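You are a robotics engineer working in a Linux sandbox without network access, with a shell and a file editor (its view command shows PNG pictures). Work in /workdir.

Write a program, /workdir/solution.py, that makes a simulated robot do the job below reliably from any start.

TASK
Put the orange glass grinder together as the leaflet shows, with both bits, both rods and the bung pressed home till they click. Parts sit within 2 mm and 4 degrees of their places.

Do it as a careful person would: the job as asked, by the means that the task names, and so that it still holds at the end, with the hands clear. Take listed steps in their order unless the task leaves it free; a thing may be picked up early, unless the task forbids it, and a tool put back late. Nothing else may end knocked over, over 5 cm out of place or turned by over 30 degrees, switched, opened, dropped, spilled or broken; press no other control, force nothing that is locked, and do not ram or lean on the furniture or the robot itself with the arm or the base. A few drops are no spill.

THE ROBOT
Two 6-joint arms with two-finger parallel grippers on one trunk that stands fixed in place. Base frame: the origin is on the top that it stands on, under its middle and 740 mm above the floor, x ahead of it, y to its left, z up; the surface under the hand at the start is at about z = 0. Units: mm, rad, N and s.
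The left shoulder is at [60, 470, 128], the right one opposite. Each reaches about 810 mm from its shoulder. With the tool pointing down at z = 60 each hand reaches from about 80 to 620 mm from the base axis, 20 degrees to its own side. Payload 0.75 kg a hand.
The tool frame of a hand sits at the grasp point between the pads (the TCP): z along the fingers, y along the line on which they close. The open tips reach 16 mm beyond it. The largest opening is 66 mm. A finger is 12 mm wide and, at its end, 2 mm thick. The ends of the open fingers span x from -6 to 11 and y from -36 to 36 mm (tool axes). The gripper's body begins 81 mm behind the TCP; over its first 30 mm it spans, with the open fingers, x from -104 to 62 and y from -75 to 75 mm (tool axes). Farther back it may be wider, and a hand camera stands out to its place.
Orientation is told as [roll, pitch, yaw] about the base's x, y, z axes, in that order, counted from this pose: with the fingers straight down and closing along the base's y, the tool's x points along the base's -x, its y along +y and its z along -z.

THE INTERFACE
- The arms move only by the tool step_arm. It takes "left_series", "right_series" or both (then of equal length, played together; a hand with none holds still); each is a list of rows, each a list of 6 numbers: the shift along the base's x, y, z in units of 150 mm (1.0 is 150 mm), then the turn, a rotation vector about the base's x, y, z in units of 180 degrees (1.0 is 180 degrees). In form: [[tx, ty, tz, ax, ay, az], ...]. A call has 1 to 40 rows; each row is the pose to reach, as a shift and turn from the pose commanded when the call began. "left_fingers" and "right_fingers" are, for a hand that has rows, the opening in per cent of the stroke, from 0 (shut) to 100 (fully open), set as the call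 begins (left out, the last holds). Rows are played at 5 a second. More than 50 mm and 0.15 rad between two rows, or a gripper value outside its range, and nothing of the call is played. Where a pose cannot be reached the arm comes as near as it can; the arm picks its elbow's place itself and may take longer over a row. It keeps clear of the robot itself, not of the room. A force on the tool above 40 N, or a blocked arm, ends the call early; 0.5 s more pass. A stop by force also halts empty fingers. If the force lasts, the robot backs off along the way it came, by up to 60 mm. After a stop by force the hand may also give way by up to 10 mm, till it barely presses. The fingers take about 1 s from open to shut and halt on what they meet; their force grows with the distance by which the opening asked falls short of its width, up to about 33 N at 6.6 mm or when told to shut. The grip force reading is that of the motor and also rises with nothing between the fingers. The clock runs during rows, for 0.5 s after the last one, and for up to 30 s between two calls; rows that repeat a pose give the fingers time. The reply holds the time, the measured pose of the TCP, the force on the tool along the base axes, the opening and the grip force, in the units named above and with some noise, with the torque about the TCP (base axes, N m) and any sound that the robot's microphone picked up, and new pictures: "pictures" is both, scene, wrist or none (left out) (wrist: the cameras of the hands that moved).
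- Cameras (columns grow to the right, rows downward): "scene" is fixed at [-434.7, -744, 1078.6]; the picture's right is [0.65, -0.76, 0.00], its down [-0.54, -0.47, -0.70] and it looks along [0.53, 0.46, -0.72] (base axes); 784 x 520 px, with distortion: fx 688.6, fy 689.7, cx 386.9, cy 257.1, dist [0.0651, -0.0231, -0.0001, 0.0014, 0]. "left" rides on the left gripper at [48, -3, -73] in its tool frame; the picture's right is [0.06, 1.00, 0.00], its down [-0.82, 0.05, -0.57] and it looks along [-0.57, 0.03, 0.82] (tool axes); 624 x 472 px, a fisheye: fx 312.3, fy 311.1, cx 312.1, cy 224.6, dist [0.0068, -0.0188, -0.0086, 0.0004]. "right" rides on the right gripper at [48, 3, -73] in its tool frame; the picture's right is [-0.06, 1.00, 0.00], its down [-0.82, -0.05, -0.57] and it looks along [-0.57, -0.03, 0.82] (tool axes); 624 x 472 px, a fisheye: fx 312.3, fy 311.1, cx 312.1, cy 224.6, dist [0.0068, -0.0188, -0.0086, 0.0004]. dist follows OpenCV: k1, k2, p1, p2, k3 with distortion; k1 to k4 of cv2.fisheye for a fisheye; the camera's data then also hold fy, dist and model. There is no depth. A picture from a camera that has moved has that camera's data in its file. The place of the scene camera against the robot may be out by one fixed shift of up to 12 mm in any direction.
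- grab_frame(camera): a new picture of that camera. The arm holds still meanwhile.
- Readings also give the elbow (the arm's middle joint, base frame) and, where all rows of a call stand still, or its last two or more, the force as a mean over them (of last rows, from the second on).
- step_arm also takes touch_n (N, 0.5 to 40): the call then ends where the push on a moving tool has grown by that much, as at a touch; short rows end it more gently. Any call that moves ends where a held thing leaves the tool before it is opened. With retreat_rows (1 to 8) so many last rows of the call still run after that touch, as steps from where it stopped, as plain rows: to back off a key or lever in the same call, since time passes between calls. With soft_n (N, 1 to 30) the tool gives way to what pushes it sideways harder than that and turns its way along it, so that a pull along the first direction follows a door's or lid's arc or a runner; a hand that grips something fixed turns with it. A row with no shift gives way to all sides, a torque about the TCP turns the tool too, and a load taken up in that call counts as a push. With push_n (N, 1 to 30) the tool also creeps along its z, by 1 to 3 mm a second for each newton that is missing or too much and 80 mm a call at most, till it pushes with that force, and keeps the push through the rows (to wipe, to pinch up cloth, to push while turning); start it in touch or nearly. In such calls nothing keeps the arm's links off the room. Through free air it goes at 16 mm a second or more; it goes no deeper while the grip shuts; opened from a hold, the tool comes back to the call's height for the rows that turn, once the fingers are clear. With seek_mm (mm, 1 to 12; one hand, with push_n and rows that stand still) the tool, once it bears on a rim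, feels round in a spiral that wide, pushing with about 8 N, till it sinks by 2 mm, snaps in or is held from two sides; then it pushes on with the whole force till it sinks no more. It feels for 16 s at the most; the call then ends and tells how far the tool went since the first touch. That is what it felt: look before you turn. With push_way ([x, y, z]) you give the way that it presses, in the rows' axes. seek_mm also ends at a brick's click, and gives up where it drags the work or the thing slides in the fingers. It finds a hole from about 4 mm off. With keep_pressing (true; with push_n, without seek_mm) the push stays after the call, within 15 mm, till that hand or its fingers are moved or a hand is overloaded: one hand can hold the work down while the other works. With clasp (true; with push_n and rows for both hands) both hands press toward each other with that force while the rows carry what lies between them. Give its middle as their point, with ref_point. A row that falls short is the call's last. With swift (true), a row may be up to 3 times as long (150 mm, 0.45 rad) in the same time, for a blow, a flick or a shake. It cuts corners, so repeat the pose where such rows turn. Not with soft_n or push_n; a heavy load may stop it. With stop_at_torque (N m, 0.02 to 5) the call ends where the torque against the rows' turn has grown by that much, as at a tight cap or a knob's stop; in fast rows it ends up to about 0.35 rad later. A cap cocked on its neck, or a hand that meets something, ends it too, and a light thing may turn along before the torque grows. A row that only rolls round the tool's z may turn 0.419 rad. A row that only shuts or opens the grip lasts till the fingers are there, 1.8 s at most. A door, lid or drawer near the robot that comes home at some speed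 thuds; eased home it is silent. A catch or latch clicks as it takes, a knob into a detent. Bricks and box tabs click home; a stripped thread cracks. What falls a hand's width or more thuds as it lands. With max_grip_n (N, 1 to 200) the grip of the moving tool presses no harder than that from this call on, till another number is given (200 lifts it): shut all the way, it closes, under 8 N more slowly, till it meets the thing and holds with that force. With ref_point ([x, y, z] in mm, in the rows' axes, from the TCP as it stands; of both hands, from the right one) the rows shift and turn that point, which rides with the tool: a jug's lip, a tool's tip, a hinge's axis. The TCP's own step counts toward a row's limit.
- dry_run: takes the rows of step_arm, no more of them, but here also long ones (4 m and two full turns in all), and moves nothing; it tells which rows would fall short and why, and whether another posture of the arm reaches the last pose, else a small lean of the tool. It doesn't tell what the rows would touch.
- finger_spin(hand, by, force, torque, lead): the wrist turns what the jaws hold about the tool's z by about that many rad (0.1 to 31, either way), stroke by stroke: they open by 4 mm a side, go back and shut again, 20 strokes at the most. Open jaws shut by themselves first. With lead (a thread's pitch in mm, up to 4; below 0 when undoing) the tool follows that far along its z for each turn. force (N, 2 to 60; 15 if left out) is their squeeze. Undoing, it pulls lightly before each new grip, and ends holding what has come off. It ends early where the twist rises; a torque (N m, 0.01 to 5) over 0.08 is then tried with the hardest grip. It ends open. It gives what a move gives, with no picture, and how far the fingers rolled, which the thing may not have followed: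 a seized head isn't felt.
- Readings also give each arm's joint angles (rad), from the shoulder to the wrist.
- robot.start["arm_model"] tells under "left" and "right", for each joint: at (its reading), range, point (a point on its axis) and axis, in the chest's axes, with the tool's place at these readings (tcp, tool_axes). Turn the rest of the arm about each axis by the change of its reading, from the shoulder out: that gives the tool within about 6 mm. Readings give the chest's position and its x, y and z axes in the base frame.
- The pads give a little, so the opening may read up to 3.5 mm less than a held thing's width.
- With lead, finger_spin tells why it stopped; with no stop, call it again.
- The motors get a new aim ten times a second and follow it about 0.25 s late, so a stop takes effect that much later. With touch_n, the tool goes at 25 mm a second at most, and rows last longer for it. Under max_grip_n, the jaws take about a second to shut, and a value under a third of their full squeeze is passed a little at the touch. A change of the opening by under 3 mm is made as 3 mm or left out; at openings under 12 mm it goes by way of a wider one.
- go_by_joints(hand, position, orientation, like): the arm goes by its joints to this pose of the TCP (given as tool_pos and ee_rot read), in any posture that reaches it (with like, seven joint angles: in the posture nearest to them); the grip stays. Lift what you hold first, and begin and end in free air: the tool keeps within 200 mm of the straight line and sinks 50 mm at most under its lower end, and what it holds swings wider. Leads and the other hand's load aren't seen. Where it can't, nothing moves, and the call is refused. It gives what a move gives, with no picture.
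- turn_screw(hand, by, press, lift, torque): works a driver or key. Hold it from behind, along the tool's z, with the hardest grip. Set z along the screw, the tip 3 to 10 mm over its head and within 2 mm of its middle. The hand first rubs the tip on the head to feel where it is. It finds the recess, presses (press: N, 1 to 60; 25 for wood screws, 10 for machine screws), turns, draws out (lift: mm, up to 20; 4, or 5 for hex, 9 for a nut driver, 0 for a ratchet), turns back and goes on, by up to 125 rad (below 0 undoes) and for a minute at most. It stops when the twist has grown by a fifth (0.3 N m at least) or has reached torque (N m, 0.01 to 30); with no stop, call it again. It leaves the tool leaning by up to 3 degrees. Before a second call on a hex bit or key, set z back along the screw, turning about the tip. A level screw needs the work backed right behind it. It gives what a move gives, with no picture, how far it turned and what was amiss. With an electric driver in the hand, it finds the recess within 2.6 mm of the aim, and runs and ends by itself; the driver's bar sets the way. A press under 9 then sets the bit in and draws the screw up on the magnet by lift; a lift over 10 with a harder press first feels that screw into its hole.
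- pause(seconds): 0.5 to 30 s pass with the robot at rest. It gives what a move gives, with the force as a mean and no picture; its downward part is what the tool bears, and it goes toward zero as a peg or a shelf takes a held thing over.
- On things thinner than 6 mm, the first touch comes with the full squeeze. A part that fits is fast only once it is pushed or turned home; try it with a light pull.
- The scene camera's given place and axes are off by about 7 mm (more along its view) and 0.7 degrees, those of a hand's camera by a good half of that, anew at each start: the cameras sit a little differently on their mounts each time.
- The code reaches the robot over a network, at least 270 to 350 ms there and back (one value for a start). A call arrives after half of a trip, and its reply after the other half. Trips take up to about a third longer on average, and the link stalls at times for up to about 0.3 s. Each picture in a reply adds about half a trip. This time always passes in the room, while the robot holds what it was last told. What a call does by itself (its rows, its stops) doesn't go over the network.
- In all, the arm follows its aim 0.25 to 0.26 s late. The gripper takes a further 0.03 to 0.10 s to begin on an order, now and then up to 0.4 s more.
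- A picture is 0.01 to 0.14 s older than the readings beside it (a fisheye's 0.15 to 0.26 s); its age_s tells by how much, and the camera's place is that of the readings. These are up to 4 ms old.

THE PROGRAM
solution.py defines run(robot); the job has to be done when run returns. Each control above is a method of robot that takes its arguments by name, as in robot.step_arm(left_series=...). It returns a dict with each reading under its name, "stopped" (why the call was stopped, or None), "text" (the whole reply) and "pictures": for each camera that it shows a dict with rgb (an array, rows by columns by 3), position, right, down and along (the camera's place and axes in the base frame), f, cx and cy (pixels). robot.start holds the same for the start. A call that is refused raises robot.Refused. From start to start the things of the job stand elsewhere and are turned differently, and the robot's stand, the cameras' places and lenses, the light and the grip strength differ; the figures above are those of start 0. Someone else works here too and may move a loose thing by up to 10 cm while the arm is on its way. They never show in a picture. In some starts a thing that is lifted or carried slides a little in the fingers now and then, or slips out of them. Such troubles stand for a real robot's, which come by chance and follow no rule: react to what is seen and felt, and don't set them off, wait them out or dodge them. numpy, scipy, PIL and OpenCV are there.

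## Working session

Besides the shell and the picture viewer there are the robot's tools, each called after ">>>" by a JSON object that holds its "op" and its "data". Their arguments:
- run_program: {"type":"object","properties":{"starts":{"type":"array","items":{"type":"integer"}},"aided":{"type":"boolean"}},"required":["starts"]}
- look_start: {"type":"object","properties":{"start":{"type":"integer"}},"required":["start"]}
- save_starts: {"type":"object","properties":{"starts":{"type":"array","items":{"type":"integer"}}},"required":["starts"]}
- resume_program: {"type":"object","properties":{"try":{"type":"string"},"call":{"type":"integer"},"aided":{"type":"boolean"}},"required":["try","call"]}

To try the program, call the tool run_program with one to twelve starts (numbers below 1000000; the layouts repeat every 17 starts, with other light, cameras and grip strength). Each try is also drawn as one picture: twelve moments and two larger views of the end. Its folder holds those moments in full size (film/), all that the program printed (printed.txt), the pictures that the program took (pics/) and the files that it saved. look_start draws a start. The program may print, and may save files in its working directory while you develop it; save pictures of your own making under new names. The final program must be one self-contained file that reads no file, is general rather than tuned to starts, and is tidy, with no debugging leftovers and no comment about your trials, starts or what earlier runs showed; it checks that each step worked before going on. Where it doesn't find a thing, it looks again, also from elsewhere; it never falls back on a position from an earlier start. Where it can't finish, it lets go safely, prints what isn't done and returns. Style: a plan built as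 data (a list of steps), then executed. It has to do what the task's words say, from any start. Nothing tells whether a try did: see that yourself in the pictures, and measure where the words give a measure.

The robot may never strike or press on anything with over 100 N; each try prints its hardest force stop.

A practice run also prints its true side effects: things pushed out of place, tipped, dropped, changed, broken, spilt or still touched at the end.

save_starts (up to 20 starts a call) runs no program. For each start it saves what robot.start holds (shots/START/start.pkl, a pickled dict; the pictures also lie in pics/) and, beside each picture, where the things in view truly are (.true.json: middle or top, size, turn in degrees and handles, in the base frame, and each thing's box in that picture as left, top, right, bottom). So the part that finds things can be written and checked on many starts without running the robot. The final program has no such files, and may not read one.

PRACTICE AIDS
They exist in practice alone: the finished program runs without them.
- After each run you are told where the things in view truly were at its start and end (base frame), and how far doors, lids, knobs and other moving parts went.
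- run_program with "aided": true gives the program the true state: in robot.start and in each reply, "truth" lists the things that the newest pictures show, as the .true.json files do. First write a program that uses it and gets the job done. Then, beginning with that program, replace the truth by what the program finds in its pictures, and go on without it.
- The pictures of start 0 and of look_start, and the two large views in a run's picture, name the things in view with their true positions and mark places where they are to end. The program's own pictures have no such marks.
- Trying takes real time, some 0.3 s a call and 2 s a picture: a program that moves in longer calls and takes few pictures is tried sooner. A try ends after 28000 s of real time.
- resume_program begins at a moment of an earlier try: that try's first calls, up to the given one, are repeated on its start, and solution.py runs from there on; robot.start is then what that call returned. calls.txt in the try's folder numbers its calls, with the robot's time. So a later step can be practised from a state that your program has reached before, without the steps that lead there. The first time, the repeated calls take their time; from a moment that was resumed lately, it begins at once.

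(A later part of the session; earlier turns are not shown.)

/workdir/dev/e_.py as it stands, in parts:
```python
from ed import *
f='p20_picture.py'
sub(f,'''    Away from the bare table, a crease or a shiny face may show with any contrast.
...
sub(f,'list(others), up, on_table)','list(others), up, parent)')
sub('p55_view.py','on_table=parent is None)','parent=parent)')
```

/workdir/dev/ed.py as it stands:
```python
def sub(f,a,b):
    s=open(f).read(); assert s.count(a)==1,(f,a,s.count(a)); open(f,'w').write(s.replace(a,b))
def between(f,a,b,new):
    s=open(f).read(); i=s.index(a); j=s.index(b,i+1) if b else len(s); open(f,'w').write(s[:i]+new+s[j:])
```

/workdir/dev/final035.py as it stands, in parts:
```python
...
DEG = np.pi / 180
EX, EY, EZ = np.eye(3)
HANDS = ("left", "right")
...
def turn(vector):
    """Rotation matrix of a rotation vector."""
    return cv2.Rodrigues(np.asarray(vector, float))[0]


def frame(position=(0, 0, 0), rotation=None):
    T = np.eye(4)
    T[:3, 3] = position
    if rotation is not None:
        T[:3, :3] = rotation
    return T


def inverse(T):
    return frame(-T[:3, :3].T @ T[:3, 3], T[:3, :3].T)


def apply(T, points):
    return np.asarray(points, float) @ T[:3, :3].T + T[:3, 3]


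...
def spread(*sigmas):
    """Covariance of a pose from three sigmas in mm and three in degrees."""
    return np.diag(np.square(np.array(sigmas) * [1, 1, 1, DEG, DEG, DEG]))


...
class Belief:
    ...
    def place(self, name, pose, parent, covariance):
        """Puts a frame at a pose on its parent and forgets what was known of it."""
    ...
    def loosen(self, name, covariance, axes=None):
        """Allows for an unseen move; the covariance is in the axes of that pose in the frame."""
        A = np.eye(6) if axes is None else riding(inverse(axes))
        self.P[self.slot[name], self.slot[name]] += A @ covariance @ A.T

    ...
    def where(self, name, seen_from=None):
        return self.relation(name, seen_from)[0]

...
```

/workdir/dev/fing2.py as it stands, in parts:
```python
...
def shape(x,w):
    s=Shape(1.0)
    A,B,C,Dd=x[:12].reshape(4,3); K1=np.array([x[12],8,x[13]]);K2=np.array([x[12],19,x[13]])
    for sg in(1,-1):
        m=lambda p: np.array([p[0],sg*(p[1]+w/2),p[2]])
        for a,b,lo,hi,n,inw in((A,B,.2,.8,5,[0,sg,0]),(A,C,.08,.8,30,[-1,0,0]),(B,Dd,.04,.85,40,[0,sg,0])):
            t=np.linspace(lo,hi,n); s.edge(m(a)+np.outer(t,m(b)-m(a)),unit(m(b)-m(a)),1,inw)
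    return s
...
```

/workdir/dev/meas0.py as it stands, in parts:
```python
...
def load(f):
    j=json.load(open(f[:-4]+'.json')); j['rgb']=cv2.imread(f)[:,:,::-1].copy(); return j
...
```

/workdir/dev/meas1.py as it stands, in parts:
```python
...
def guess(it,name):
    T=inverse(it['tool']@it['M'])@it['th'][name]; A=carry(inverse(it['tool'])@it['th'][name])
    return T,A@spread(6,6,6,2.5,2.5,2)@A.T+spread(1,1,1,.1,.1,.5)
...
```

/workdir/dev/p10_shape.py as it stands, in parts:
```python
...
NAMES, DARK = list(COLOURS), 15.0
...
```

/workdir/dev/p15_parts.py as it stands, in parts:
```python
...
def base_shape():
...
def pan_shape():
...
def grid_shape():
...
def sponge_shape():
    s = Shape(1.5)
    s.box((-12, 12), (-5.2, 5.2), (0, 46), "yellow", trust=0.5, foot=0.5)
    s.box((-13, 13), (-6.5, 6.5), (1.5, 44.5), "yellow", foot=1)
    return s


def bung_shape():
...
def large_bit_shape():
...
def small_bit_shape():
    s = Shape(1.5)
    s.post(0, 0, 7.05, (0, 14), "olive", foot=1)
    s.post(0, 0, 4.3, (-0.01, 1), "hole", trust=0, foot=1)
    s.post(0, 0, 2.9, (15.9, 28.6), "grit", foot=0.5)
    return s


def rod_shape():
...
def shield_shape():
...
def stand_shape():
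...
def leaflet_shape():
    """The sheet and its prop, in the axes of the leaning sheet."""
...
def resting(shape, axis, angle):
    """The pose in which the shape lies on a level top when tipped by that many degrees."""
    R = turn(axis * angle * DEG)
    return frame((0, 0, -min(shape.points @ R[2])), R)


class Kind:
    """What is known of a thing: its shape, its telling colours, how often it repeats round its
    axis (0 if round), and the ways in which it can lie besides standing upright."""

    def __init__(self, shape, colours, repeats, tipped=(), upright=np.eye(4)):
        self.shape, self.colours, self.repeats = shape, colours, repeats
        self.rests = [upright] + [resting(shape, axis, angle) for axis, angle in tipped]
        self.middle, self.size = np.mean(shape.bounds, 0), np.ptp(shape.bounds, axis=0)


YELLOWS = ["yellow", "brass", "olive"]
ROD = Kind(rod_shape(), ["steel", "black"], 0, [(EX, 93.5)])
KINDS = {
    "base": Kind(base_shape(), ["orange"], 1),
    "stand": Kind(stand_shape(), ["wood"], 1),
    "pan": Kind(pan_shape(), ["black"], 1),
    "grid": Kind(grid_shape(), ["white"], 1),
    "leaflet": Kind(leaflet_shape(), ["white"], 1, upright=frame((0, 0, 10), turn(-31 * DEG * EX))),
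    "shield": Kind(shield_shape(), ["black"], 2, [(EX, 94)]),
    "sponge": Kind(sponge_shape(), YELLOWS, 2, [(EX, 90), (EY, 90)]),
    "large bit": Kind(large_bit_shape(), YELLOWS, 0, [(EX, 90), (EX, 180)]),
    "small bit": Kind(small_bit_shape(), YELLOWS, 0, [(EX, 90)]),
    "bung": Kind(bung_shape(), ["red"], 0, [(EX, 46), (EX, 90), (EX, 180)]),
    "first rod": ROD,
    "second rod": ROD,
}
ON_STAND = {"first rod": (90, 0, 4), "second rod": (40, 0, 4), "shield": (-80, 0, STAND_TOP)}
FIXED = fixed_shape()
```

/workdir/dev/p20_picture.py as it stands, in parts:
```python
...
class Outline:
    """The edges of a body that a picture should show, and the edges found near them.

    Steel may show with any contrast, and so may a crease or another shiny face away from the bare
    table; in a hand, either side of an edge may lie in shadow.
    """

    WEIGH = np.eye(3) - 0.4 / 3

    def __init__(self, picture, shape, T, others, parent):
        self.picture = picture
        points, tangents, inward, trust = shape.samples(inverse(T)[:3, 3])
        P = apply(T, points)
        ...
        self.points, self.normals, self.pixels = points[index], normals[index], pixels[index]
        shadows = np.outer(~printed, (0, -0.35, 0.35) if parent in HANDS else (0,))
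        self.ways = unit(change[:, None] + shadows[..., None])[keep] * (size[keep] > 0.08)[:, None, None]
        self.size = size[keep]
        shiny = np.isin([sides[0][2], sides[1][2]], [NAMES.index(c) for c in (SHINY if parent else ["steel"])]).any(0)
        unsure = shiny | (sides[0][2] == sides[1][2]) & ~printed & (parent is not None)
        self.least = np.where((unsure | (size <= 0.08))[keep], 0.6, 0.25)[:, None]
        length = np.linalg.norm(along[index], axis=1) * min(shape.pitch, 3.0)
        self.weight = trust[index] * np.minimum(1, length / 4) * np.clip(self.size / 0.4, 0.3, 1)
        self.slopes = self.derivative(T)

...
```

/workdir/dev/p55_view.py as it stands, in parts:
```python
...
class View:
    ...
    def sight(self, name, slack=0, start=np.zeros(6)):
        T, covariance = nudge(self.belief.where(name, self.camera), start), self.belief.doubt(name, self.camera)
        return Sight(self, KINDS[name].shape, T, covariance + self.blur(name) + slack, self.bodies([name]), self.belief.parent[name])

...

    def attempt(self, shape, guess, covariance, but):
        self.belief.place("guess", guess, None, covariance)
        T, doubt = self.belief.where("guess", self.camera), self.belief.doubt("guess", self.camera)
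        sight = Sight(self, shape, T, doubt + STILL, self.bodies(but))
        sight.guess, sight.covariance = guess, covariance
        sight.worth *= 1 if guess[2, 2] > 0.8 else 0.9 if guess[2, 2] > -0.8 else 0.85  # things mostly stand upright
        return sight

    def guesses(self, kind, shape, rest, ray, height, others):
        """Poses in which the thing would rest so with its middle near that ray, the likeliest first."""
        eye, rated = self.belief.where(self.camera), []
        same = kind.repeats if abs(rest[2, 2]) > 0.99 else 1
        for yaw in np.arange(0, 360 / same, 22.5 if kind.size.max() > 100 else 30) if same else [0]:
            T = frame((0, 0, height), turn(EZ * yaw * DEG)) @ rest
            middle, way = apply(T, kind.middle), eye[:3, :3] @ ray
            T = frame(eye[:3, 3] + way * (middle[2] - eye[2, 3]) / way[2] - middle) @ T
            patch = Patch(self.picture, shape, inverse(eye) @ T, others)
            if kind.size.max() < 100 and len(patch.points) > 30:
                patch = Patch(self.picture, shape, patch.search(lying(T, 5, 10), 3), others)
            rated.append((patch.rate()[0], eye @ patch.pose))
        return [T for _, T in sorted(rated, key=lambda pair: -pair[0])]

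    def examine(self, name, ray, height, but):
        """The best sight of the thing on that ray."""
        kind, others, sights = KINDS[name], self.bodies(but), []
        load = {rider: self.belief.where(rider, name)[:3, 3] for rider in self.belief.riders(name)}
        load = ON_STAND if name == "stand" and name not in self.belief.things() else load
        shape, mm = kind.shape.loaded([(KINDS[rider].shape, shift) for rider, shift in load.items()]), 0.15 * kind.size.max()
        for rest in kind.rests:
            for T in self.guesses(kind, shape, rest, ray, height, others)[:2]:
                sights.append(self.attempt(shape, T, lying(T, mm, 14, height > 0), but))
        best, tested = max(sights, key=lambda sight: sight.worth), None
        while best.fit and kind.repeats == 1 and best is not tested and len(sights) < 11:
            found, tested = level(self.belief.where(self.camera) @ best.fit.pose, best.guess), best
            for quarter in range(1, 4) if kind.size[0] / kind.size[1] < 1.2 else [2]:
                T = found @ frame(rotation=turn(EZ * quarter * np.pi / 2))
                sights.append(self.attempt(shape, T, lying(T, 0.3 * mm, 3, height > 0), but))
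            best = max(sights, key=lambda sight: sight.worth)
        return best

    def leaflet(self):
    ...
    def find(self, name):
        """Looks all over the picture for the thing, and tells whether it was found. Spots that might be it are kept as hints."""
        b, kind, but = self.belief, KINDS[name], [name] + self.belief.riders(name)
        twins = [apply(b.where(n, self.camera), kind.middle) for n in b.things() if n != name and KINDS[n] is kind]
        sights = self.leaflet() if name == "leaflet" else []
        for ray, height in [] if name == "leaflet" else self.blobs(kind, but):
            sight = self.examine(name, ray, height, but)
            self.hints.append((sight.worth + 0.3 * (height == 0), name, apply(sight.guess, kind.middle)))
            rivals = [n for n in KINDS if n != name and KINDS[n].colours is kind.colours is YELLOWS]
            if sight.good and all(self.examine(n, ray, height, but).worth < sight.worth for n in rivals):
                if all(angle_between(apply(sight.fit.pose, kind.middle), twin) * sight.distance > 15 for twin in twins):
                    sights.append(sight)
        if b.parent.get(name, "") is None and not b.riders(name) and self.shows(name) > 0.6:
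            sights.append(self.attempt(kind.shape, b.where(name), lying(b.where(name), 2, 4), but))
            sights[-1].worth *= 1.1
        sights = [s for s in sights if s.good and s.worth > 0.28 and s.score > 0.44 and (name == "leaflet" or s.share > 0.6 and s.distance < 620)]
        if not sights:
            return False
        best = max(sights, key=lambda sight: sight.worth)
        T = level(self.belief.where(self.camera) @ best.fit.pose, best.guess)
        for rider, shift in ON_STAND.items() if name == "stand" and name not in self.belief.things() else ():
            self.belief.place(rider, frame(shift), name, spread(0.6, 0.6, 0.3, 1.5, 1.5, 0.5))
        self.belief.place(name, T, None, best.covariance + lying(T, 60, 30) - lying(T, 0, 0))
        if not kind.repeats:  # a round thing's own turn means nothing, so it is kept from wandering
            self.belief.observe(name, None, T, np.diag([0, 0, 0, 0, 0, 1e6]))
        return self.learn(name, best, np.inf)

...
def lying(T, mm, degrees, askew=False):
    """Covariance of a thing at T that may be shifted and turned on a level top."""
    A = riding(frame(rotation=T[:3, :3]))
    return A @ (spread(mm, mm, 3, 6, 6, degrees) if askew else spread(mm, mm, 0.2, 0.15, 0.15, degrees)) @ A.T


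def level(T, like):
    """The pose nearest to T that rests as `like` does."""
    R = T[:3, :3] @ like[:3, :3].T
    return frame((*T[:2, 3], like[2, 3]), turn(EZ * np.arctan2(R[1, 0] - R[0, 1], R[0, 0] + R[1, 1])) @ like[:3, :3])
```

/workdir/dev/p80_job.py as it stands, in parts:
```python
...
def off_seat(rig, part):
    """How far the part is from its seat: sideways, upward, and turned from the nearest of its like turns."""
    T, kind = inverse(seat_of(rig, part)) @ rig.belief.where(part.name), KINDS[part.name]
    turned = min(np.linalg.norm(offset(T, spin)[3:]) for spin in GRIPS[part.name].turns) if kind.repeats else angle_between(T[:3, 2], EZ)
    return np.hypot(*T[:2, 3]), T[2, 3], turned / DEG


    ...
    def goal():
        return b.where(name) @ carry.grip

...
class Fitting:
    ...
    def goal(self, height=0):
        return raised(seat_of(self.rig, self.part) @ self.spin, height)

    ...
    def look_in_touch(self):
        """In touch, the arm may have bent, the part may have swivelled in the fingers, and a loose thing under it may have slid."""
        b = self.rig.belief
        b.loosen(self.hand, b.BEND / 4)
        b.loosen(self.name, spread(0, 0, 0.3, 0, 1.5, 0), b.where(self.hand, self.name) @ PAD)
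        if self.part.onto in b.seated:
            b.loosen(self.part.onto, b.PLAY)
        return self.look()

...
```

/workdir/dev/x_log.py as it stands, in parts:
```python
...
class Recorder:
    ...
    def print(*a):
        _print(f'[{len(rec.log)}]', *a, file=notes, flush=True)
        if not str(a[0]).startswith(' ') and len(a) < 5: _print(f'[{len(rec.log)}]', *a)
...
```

View /workdir/tmp/a.png

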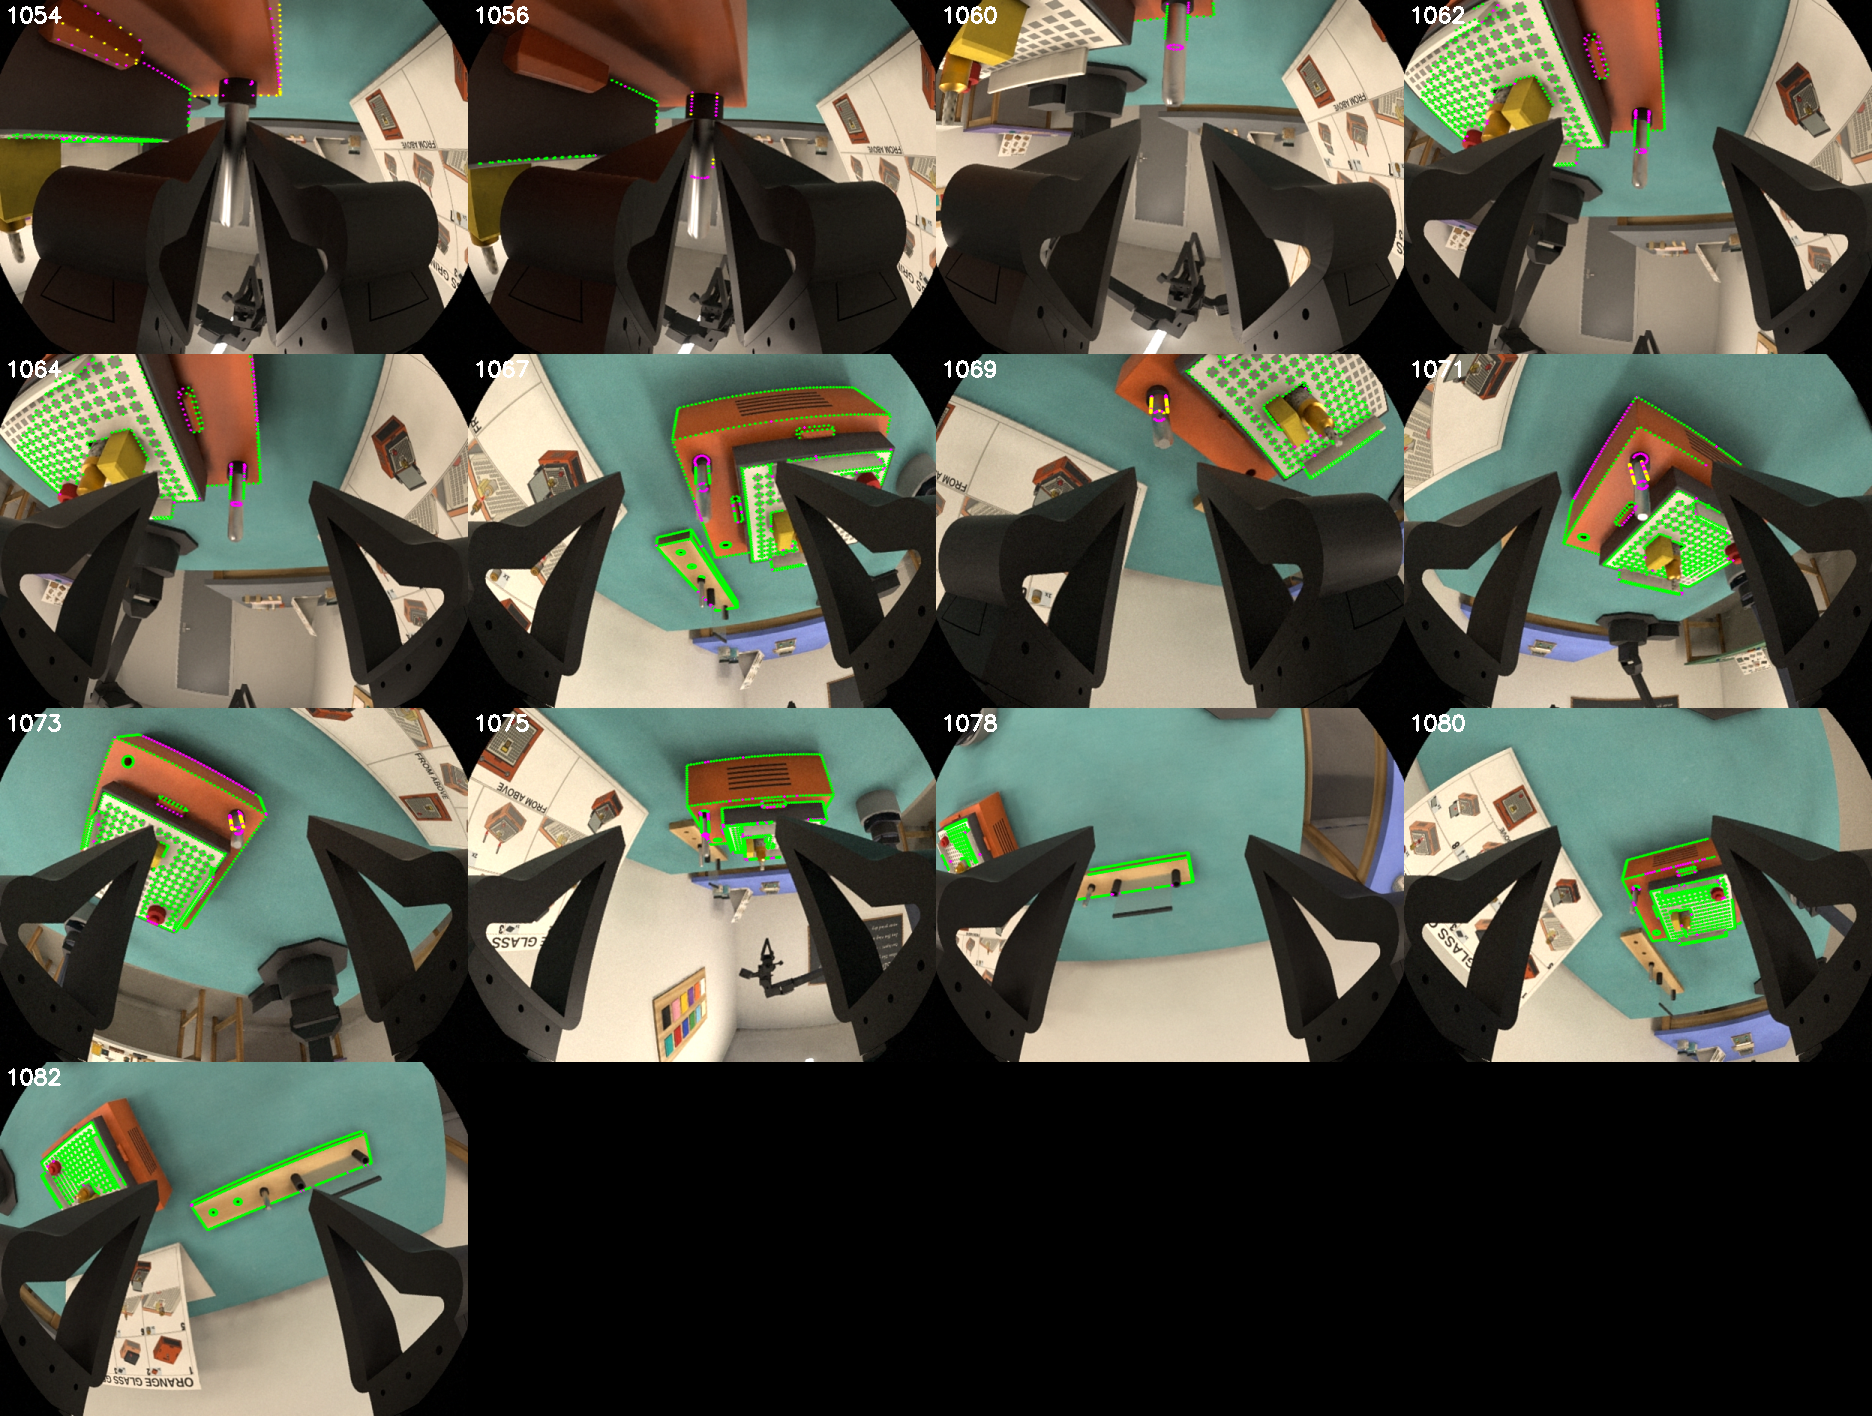

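```bash
cd /workdir/runs; grep -H "slipped" 0*/printed.txt | head -40; ls -d 0[123]* | wc -l; for d in 0[123]*; do n=$(grep -c "^" $d/calls.txt); echo -n "$d:$n "; done; echo; grep -l "thud" 0*/calls.txt | head -30; head -5 033_start13/calls.txt
```

```text
017_start5/printed.txt:[59] pan: it slipped out of the fingers
85
010_start0:93 010_start2:74 011_start0:274 011_start2:274 012_start0:195 012_start2:195 013_start0:365 013_start2:365 014_start0:116 014_start2:96 015_start0:61 015_start2:172 016_start0:355 016_start2:349 016_start4:196 017_start1:600 017_start2:346 017_start3:411 017_start4:102 017_start5:62 017_start6:588 018_start1:246 018_start2:246 018_start3:238 018_start6:242 019_start15:621 019_start2:536 019_start6:969 020_start0:705 020_start1:550 020_start3:534 020_start4:625 020_start5:583 020_start7:740 020_start8:682 021_start10:671 021_start11:524 021_start12:493 021_start13:411 021_start14:727 021_start16:427 021_start9:598 022_start9:574 023_start9:564 024_start10:1024 024_start13:568 024_start14:194 024_start16:614 024_start4:585 024_start9:584 025_start10:789 026_start9:469 027_start9:495 028_start10:865 028_start14:1086 028_start16:679 028_start9:625 029_start0:190 029_start10:861 029_start13:666 029_start14:802 030_start0:649 030_start1:831 030_start2:698 030_start3:722 030_start4:625 030_start5:377 031_start15: 032_start32:723 032_start5:620 032_start6:715 032_start7:833 033_start10:726 033_start11:670 033_start12:717 033_start13:450 033_start8:744 033_start9:849 034_start0:1433 034_start2:663 034_start4:587 035_start100:835 035_start101:714 035_start103:750 035_start99:752 
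1 1.3 s go_by_joints
2 4.3 s step_arm
3 5.3 s go_by_joints
4 7.1 s step_arm
5 10.3 s step_armgrep: 031_start15/calls.txt: No such file or directory
```

```bash
cd /workdir/dev; export OMP_NUM_THREADS=1; cat > an_slip.py <<'E'
from core import *
for d in sorted(glob.glob('/workdir/runs/0[123]*')):
    if not os.path.exists(d+'/log.pkl') or '034' in d: continue
    L=pickle.load(open(d+'/log.pkl','rb'))['log']
    if not L or not isinstance(L[0],tuple): continue
    w={h:66 for h in HANDS}; shut={h:False for h in HANDS}; out=[]; grasps=0
    for i,(n,k,r) in enumerate(L,1):
        for h in HANDS:
            if h+'_grip_width' not in r: continue
            f=k.get(h+'_fingers')
            if f is not None: shut[h]=f==0; grasps+=f==0
            elif shut[h] and w[h]>1.2 and r[h+'_grip_width']<0.5*w[h]-0.3 or 'left the tool' in str(r.get('stopped')):
                out.append((i,grasps,round(w[h],1),r[h+'_grip_width'],np.round(r[h+'_tool_pos']).tolist(),r.get('stopped'),re.findall('heard:.*',r['text'])))
            w[h]=r[h+'_grip_width']
        if r.get('stopped') and 'force' not in r['stopped'] and not any(o[0]==i for o in out): out.append((i,grasps,r['stopped']))
    if out: print(d[14:],len(L),*out,sep='\n    ')
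E
python3 an_slip.py 2>&1 | cut -c1-220 | head -70
```

```text
014_start2
    96
    (70, 2, 'stopped in row 3 (right hand): it sank and bears again, or is held from two sides; the commanded pose is now the measured one')
016_start0
    355
    (127, 3, 'stopped in row 3 (right hand): it sank and bears again, or is held from two sides; the commanded pose is now the measured one')
    (231, 6, 'stopped in row 3 (right hand): it sank and bears again, or is held from two sides; the commanded pose is now the measured one')
    (270, 7, 'stopped in row 3 (right hand): it sank and bears again, or is held from two sides; the commanded pose is now the measured one')
016_start2
    349
    (227, 6, 'stopped in row 3 (right hand): it sank and bears again, or is held from two sides; the commanded pose is now the measured one')
016_start4
    196
    (27, 1, 2.3, 0.0, [203.0, 275.0, 88.0], 'stopped in row 12 (left hand): the held thing left the tool; the commanded pose is now the measured one', [])
    (27, 1, 65.9, 65.9, [287.0, -472.0, 321.0], 'stopped in row 12 (left hand): the held thing left the tool; the commanded pose is now the measured one', [])
    (80, 2, 'stopped in row 3 (left hand): it sank and bears again, or is held from two sides; the commanded pose is now the measured one')
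    (168, 4, 'stopped in row 3 (right hand): it sank and bears again, or is held from two sides; the commanded pose is now the measured one')
017_start1
    600
    (146, 3, 'stopped in row 3 (left hand): it sank and bears again, or is held from two sides; the commanded pose is now the measured one')
    (323, 6, 'stopped in row 3 (right hand): it sank and bears again, or is held from two sides; the commanded pose is now the measured one')
    (383, 7, 'stopped in row 3 (right hand): it sank and bears again, or is held from two sides; the commanded pose is now the measured one')
    (434, 8, 'stopped in row 3 (right hand): it sank and bears again, or is held from two sides; the commanded pose is now the measured one')
017_start2
    346
    (114, 3, 'stopped in row 3 (left hand): it sank and bears again, or is held from two sides; the commanded pose is now the measured one')
    (266, 7, 'stopped in row 3 (right hand): it sank and bears again, or is held from two sides; the commanded pose is now the measured one')
    (310, 8, 'stopped in row 3 (right hand): it sank and bears again, or is held from two sides; the commanded pose is now the measured one')
017_start3
    411
    (64, 1, 'stopped in row 3 (left hand): it sank and bears again, or is held from two sides; the commanded pose is now the measured one')
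    (120, 2, 'stopped in row 3 (right hand): it sank and bears again, or is held from two sides; the commanded pose is now the measured one')
    (194, 4, 'stopped in row 3 (left hand): it sank and bears again, or is held from two sides; the commanded pose is now the measured one')
    (305, 6, 'stopped in row 3 (right hand): it sank and bears again, or is held from two sides; the commanded pose is now the measured one')
017_start5
    62
    (60, 1, 6.6, 2.2, [144.0, -70.0, 159.0], None, [])
017_start6
    588
    (240, 5, 'stopped in row 3 (right hand): it sank and bears again, or is held from two sides; the commanded pose is now the measured one')
    (443, 10, 'stopped in row 3 (right hand): it sank and bears again, or is held from two sides; the commanded pose is now the measured one')
    (537, 12, 'stopped in row 3 (left hand): it sank and bears again, or is held from two sides; the commanded pose is now the measured one')
019_start15
    621
    (261, 3, 'stopped in row 3 (left hand): it sank and bears again, or is held from two sides; the commanded pose is now the measured one')
    (421, 6, 'stopped in row 3 (right hand): it sank and bears again, or is held from two sides; the commanded pose is now the measured one')
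    (523, 8, 'stopped in row 3 (left hand): it sank and bears again, or is held from two sides; the commanded pose is now the measured one')
019_start2
    536
    (420, 7, 'stopped in row 3 (left hand): it sank and bears again, or is held from two sides; the commanded pose is now the measured one')
019_start6
    969
    (37, 1, 2.3, 0.0, [222.0, 196.0, 107.0], 'stopped in row 17 (left hand): the held thing left the tool; the commanded pose is now the measured one', [])
    (37, 1, 66.0, 66.0, [286.0, -470.0, 322.0], 'stopped in row 17 (left hand): the held thing left the tool; the commanded pose is now the measured one', [])
020_start0
    705
    (189, 3, 'stopped in row 3 (right hand): it sank and bears again, or is held from two sides; the commanded pose is now the measured one')
    (338, 6, 'stopped in row 3 (right hand): it sank and bears again, or is held from two sides; the commanded pose is now the measured one')
    (375, 6, 'stopped in row 3 (right hand): it sank and bears again, or is held from two sides; the commanded pose is now the measured one')
    (450, 7, 'stopped in row 3 (left hand): it sank and bears again, or is held from two sides; the commanded pose is now the measured one')
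    (505, 7, 'stopped in row 3 (left hand): it sank and bears again, or is held from two sides; the commanded pose is now the measured one')
020_start1
    550
    (350, 6, 'stopped in row 3 (right hand): it sank and bears again, or is held from two sides; the commanded pose is now the measured one')
    (398, 7, 'stopped in row 3 (left hand): it sank and bears again, or is held from two sides; the commanded pose is now the measured one')
020_start3
    534
    (200, 3, 'stopped in row 3 (left hand): it sank and bears again, or is held from two sides; the commanded pose is now the measured one')
    (339, 6, 'stopped in row 3 (right hand): it sank and bears again, or is held from two sides; the commanded pose is now the measured one')
    (433, 8, 'stopped in row 3 (left hand): it sank and bears again, or is held from two sides; the commanded pose is now the measured one')
```

```bash
cd /workdir/dev; export OMP_NUM_THREADS=1; sed -i "s/if r.get('stopped') and 'force' not in r\['stopped'\]/if 0 and 1/; s/or 'left the tool' in str(r.get('stopped'))/or 'left the tool' in str(r.get('stopped')) and h in r['stopped']/; s/,r.get('stopped'),re/,str(r.get('stopped'))[:18],len(k.get(h+'_series',[])),re/; s/sep='.n    '/sep='  '/" an_slip.py; python3 an_slip.py 2>&1 | cut -c1-420 | head -70
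```

```text
016_start4  196  (27, 1, 2.3, 0.0, [203.0, 275.0, 88.0], 'stopped in row 12 ', 16, [])
017_start5  62  (60, 1, 6.6, 2.2, [144.0, -70.0, 159.0], 'None', 7, [])
019_start6  969  (37, 1, 2.3, 0.0, [222.0, 196.0, 107.0], 'stopped in row 17 ', 17, [])
020_start7  740  (139, 2, 17.4, 17.4, [288.0, 471.0, 322.0], 'stopped in row 6 (', 0, [])  (139, 2, 2.6, 0.0, [240.0, -278.0, 53.0], 'stopped in row 6 (', 14, [])
024_start10  1024  (879, 9, 8.6, 0.0, [335.0, 24.0, 213.0], 'stopped in row 9 (', 15, [])
033_start13  450  (310, 5, 65.6, 65.6, [285.0, 471.0, 324.0], 'stopped in row 14 ', 0, ['heard: thud'])  (310, 5, 17.3, 0.0, [311.0, -210.0, 152.0], 'stopped in row 14 ', 36, ['heard: thud'])  (330, 6, 65.6, 65.6, [286.0, 471.0, 324.0], 'stopped in row 10 ', 0, [])  (330, 6, 17.8, 0.0, [311.0, -237.0, 86.0], 'stopped in row 10 ', 13, [])
```

```bash
cd /workdir/dev; export OMP_NUM_THREADS=1; cat t_all.py; python3 - <<'E'
from ed import *
sub('p20_picture.py','''        self.weight = trust[index] * np.minimum(1, length / 4) * np.clip(self.size / 0.4, 0.3, 1)
''','''        mirrored = (shiny & (np.minimum(sides[0][2], sides[1][2]) == NAMES.index("table")))[keep] & (parent is None)
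        self.weight = trust[index] * np.minimum(1, length / 4) * np.clip(self.size / 0.4, 0.3, 1) * np.where(mirrored, 0.4, 1)
''')
sub('p20_picture.py','''    Steel may show with any contrast, and so may a crease or another shiny face away from the bare
    table; in a hand, either side of an edge may lie in shadow.''','''    Steel may show with any contrast, and hardly at all where it mirrors the table that it lies on.
    Away from the bare table, a crease or any shiny face may show with any contrast; in a hand,
    either side of an edge may lie in shadow.''')
between('p15_parts.py','class Kind:','ON_STAND =','''class Kind:
    """What is known of a thing: its shape, its telling colours, how often it repeats round its axis
    (0 if round), and the ways in which it can lie besides upright: axis, angle, and odds against upright."""

    def __init__(self, shape, colours, repeats, tipped=(), upright=np.eye(4), marked=None):
        self.shape, self.colours, self.repeats = shape, colours, repeats
        self.rests = [upright] + [resting(shape, axis, angle) for axis, angle, _ in tipped]
        self.odds = [1] + [odds for *_, odds in tipped]
        self.middle, self.size = np.mean(shape.bounds, 0), np.ptp(shape.bounds, axis=0)
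        self.marked = self.middle if marked is None else marked  # the middle of its largest spot of colour
        self.turns = np.array([frame(rotation=turn(EZ * a)) for a in np.linspace(0, 2 * np.pi, repeats or 24, endpoint=False)])


YELLOWS = ["yellow", "brass", "olive"]
ROD = Kind(rod_shape(), ["steel", "black"], 0, [(EX, 93.5, 1)])
KINDS = {
    "base": Kind(base_shape(), ["orange"], 1),
    "stand": Kind(stand_shape(), ["wood"], 1),
    "pan": Kind(pan_shape(), ["black"], 1),
    "grid": Kind(grid_shape(), ["white"], 1),
    "leaflet": Kind(leaflet_shape(), ["white"], 1, upright=frame((0, 0, 10), turn(-31 * DEG * EX))),
    "shield": Kind(shield_shape(), ["black"], 2, [(EX, 94, 1)], marked=(0, 0, 98.5)),
    "sponge": Kind(sponge_shape(), YELLOWS, 2, [(EX, 90, 0.9), (EY, 90, 0.9)]),
    "large bit": Kind(large_bit_shape(), YELLOWS, 0, [(EX, 90, 0.9), (EX, 180, 0.85)]),
    "small bit": Kind(small_bit_shape(), YELLOWS, 0, [(EX, 90, 0.9)]),
    "bung": Kind(bung_shape(), ["red"], 0, [(EX, 46, 0.9), (EX, 90, 1), (EX, 180, 1.03)]),
    "first rod": ROD,
    "second rod": ROD,
}
''')
f='p55_view.py'
sub(f,'''    def attempt(self, shape, guess, covariance, but):
''','''    def attempt(self, shape, guess, covariance, but, odds=1):
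        """The sight of a shape near a guessed pose, with its rank among other guesses."""
''')
sub(f,'''        sight.worth *= 1 if guess[2, 2] > 0.8 else 0.9 if guess[2, 2] > -0.8 else 0.85  # things mostly stand upright
''','''        sight.rank = (sight.good, odds * sight.worth * sight.support * sight.distance)
''')
sub(f,'''would rest so with its middle near that ray''','''would rest so with its colour on that ray''')
sub(f,'''middle, way = apply(T, kind.middle), eye[:3, :3] @ ray''','''middle, way = apply(T, kind.marked), eye[:3, :3] @ ray''')
sub(f,'''        for rest in kind.rests:
            for T in self.guesses(kind, shape, rest, ray, height, others)[:2]:
                sights.append(self.attempt(shape, T, lying(T, mm, 14, height > 0), but))
        best, tested = max(sights, key=lambda sight: sight.worth), None
''','''        for rest, odds in zip(kind.rests, kind.odds):
            for T in self.guesses(kind, shape, rest, ray, height, others)[:6 if kind.size.max() < 25 else 2]:
                sights.append(self.attempt(shape, T, lying(T, mm, 14, height > 0), but, odds))
        best, tested = max(sights, key=lambda sight: sight.rank), None
''')
sub(f,'''            best = max(sights, key=lambda sight: sight.worth)
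        return best
''','''            best = max(sights, key=lambda sight: sight.rank)
        return best
''')
sub(f,'''            sights[-1].worth *= 1.1
''','')
sub(f,'''        best = max(sights, key=lambda sight: sight.worth)
        T = level(''','''        best = max(sights, key=lambda sight: sight.rank)
        T = level(''')
sub('p80_job.py','''        b = self.rig.belief
        b.loosen(self.hand, b.BEND / 4)
''','''        b, (sideways, height, _) = self.rig.belief, off_seat(self.rig, self.part)
        if self.part.clicks and sideways < 9 and height < -6:  # it can't sink below its seat, so the fingers have slid down it
            b.place(self.name, inverse(b.where(self.hand)) @ self.goal(1), self.hand, spread(1.5, 1.5, 3, 2, 2, 0.5))
        b.loosen(self.hand, b.BEND / 4)
''')
sub('p80_job.py','GRIPS[part.name].turns','kind.turns')
E
(python3 t_find.py "first rod" 1 v;  python3 t_find.py "large bit" 3) > /workdir/tmp/o1.txt & python3 t_find.py bung 2; wait; cat /workdir/tmp/o1.txt
```

```text
"""t_all.py RUN... : logged fits done anew; mean scores then and now"""
from core import *
import sys,glob
res=collections.defaultdict(list)
for d in sorted(sum((glob.glob(f'/workdir/runs/{p}*') for p in sys.argv[1:]),[])):
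    for v,p,W in logged_views(d.split('/')[-1],lambda v:v['call']%3==0):
        cam=W[v['hand']+' camera']
        for n in v['notes']:
            if n['ok']:
                name=n['name']; others=[(KINDS[m].shape,inverse(cam)@W[m]) for m in W if m in KINDS and m!=name]
                parent=v['hand'] if v['held']==name else None if W[name][2,3]<15 and 'rod' not in name else 'base'
                f=Fit(p,KINDS[name].shape,n['pose'],spread(*[.3]*6),others,parent)
                res[name.replace('first ','').replace('second ',''),'held' if parent in HANDS else parent or 'table'].append((n['score'],f.score))
for k in sorted(res): a=np.array(res[k]); print(k,len(a),a.mean(0).round(2),np.percentile(a,10,axis=0).round(2))
020_start3 21 90 248 none 
020_start3 23 90 226 none 
020_start3 25 90 207 none 
020_start3 32 90 199 none 
030_start3 21 90 248 none 
030_start3 23 90 226 none 
030_start3 25 90 206 none 
030_start3 32 90 199 none 
030_start5 183 90 184 wrong got 46 err 5 0.63x0.89 s20
032_start32 29 45 255 none 
[((0, 'far', 'ok'), 17), ((0, 'far', 'wrong'), 4), ((0, 'near', 'ok'), 43), ((45, 'far', 'none'), 1), ((45, 'far', 'ok'), 1), ((45, 'far', 'wrong'), 2), ((45, 'near', 'none'), 1), ((45, 'near', 'ok'), 5), ((90, 'far', 'none'), 1), ((90, 'far', 'ok'), 4), ((90, 'far', 'wrong'), 1), ((90, 'near', 'none'), 8), ((90, 'near', 'ok'), 34), ((90, 'near', 'wrong'), 1), ((180, 'near', 'ok'), 8)] 1.09 s each
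034_start0 959 93 245 ok got 94 err 6 0.69x0.75 s34
034_start0 961 93 238 ok got 95 err 4 0.60x0.78 s33
034_start0 964 93 191 ok got 93 err 4 0.68x0.78 s49
034_start0 966 93 167 ok got 93 err 4 0.59x0.79 s49
034_start0 970 93 115 ok got 93 err 3 0.69x0.74 s82
034_start0 977 93 99 ok got 93 err 3 0.68x0.67 s87
034_start0 1128 94 329 ok got 93 err 7 0.56x0.72 s15
034_start0 1136 94 263 ok got 94 err 6 0.65x0.75 s22
034_start0 1142 94 326 ok got 93 err 7 0.54x0.71 s15
034_start0 1164 94 449 none 
034_start2 596 94 230 ok got 94 err 3 0.65x0.77 s23
034_start2 600 94 196 ok got 93 err 3 0.50x0.91 s22
034_start2 602 94 232 ok got 94 err 4 0.66x0.93 s25
034_start2 604 94 173 ok got 94 err 3 0.51x0.80 s26
[((90, 'far', 'none'), 1), ((90, 'far', 'ok'), 3), ((90, 'near', 'ok'), 10)] 1.02 s each
034_start0 658 0 220 none 
[((0, 'far', 'ok'), 16), ((0, 'far', 'wrong'), 1), ((0, 'near', 'none'), 1), ((0, 'near', 'ok'), 27), ((90, 'near', 'ok'), 8)] 2.09 s each
```

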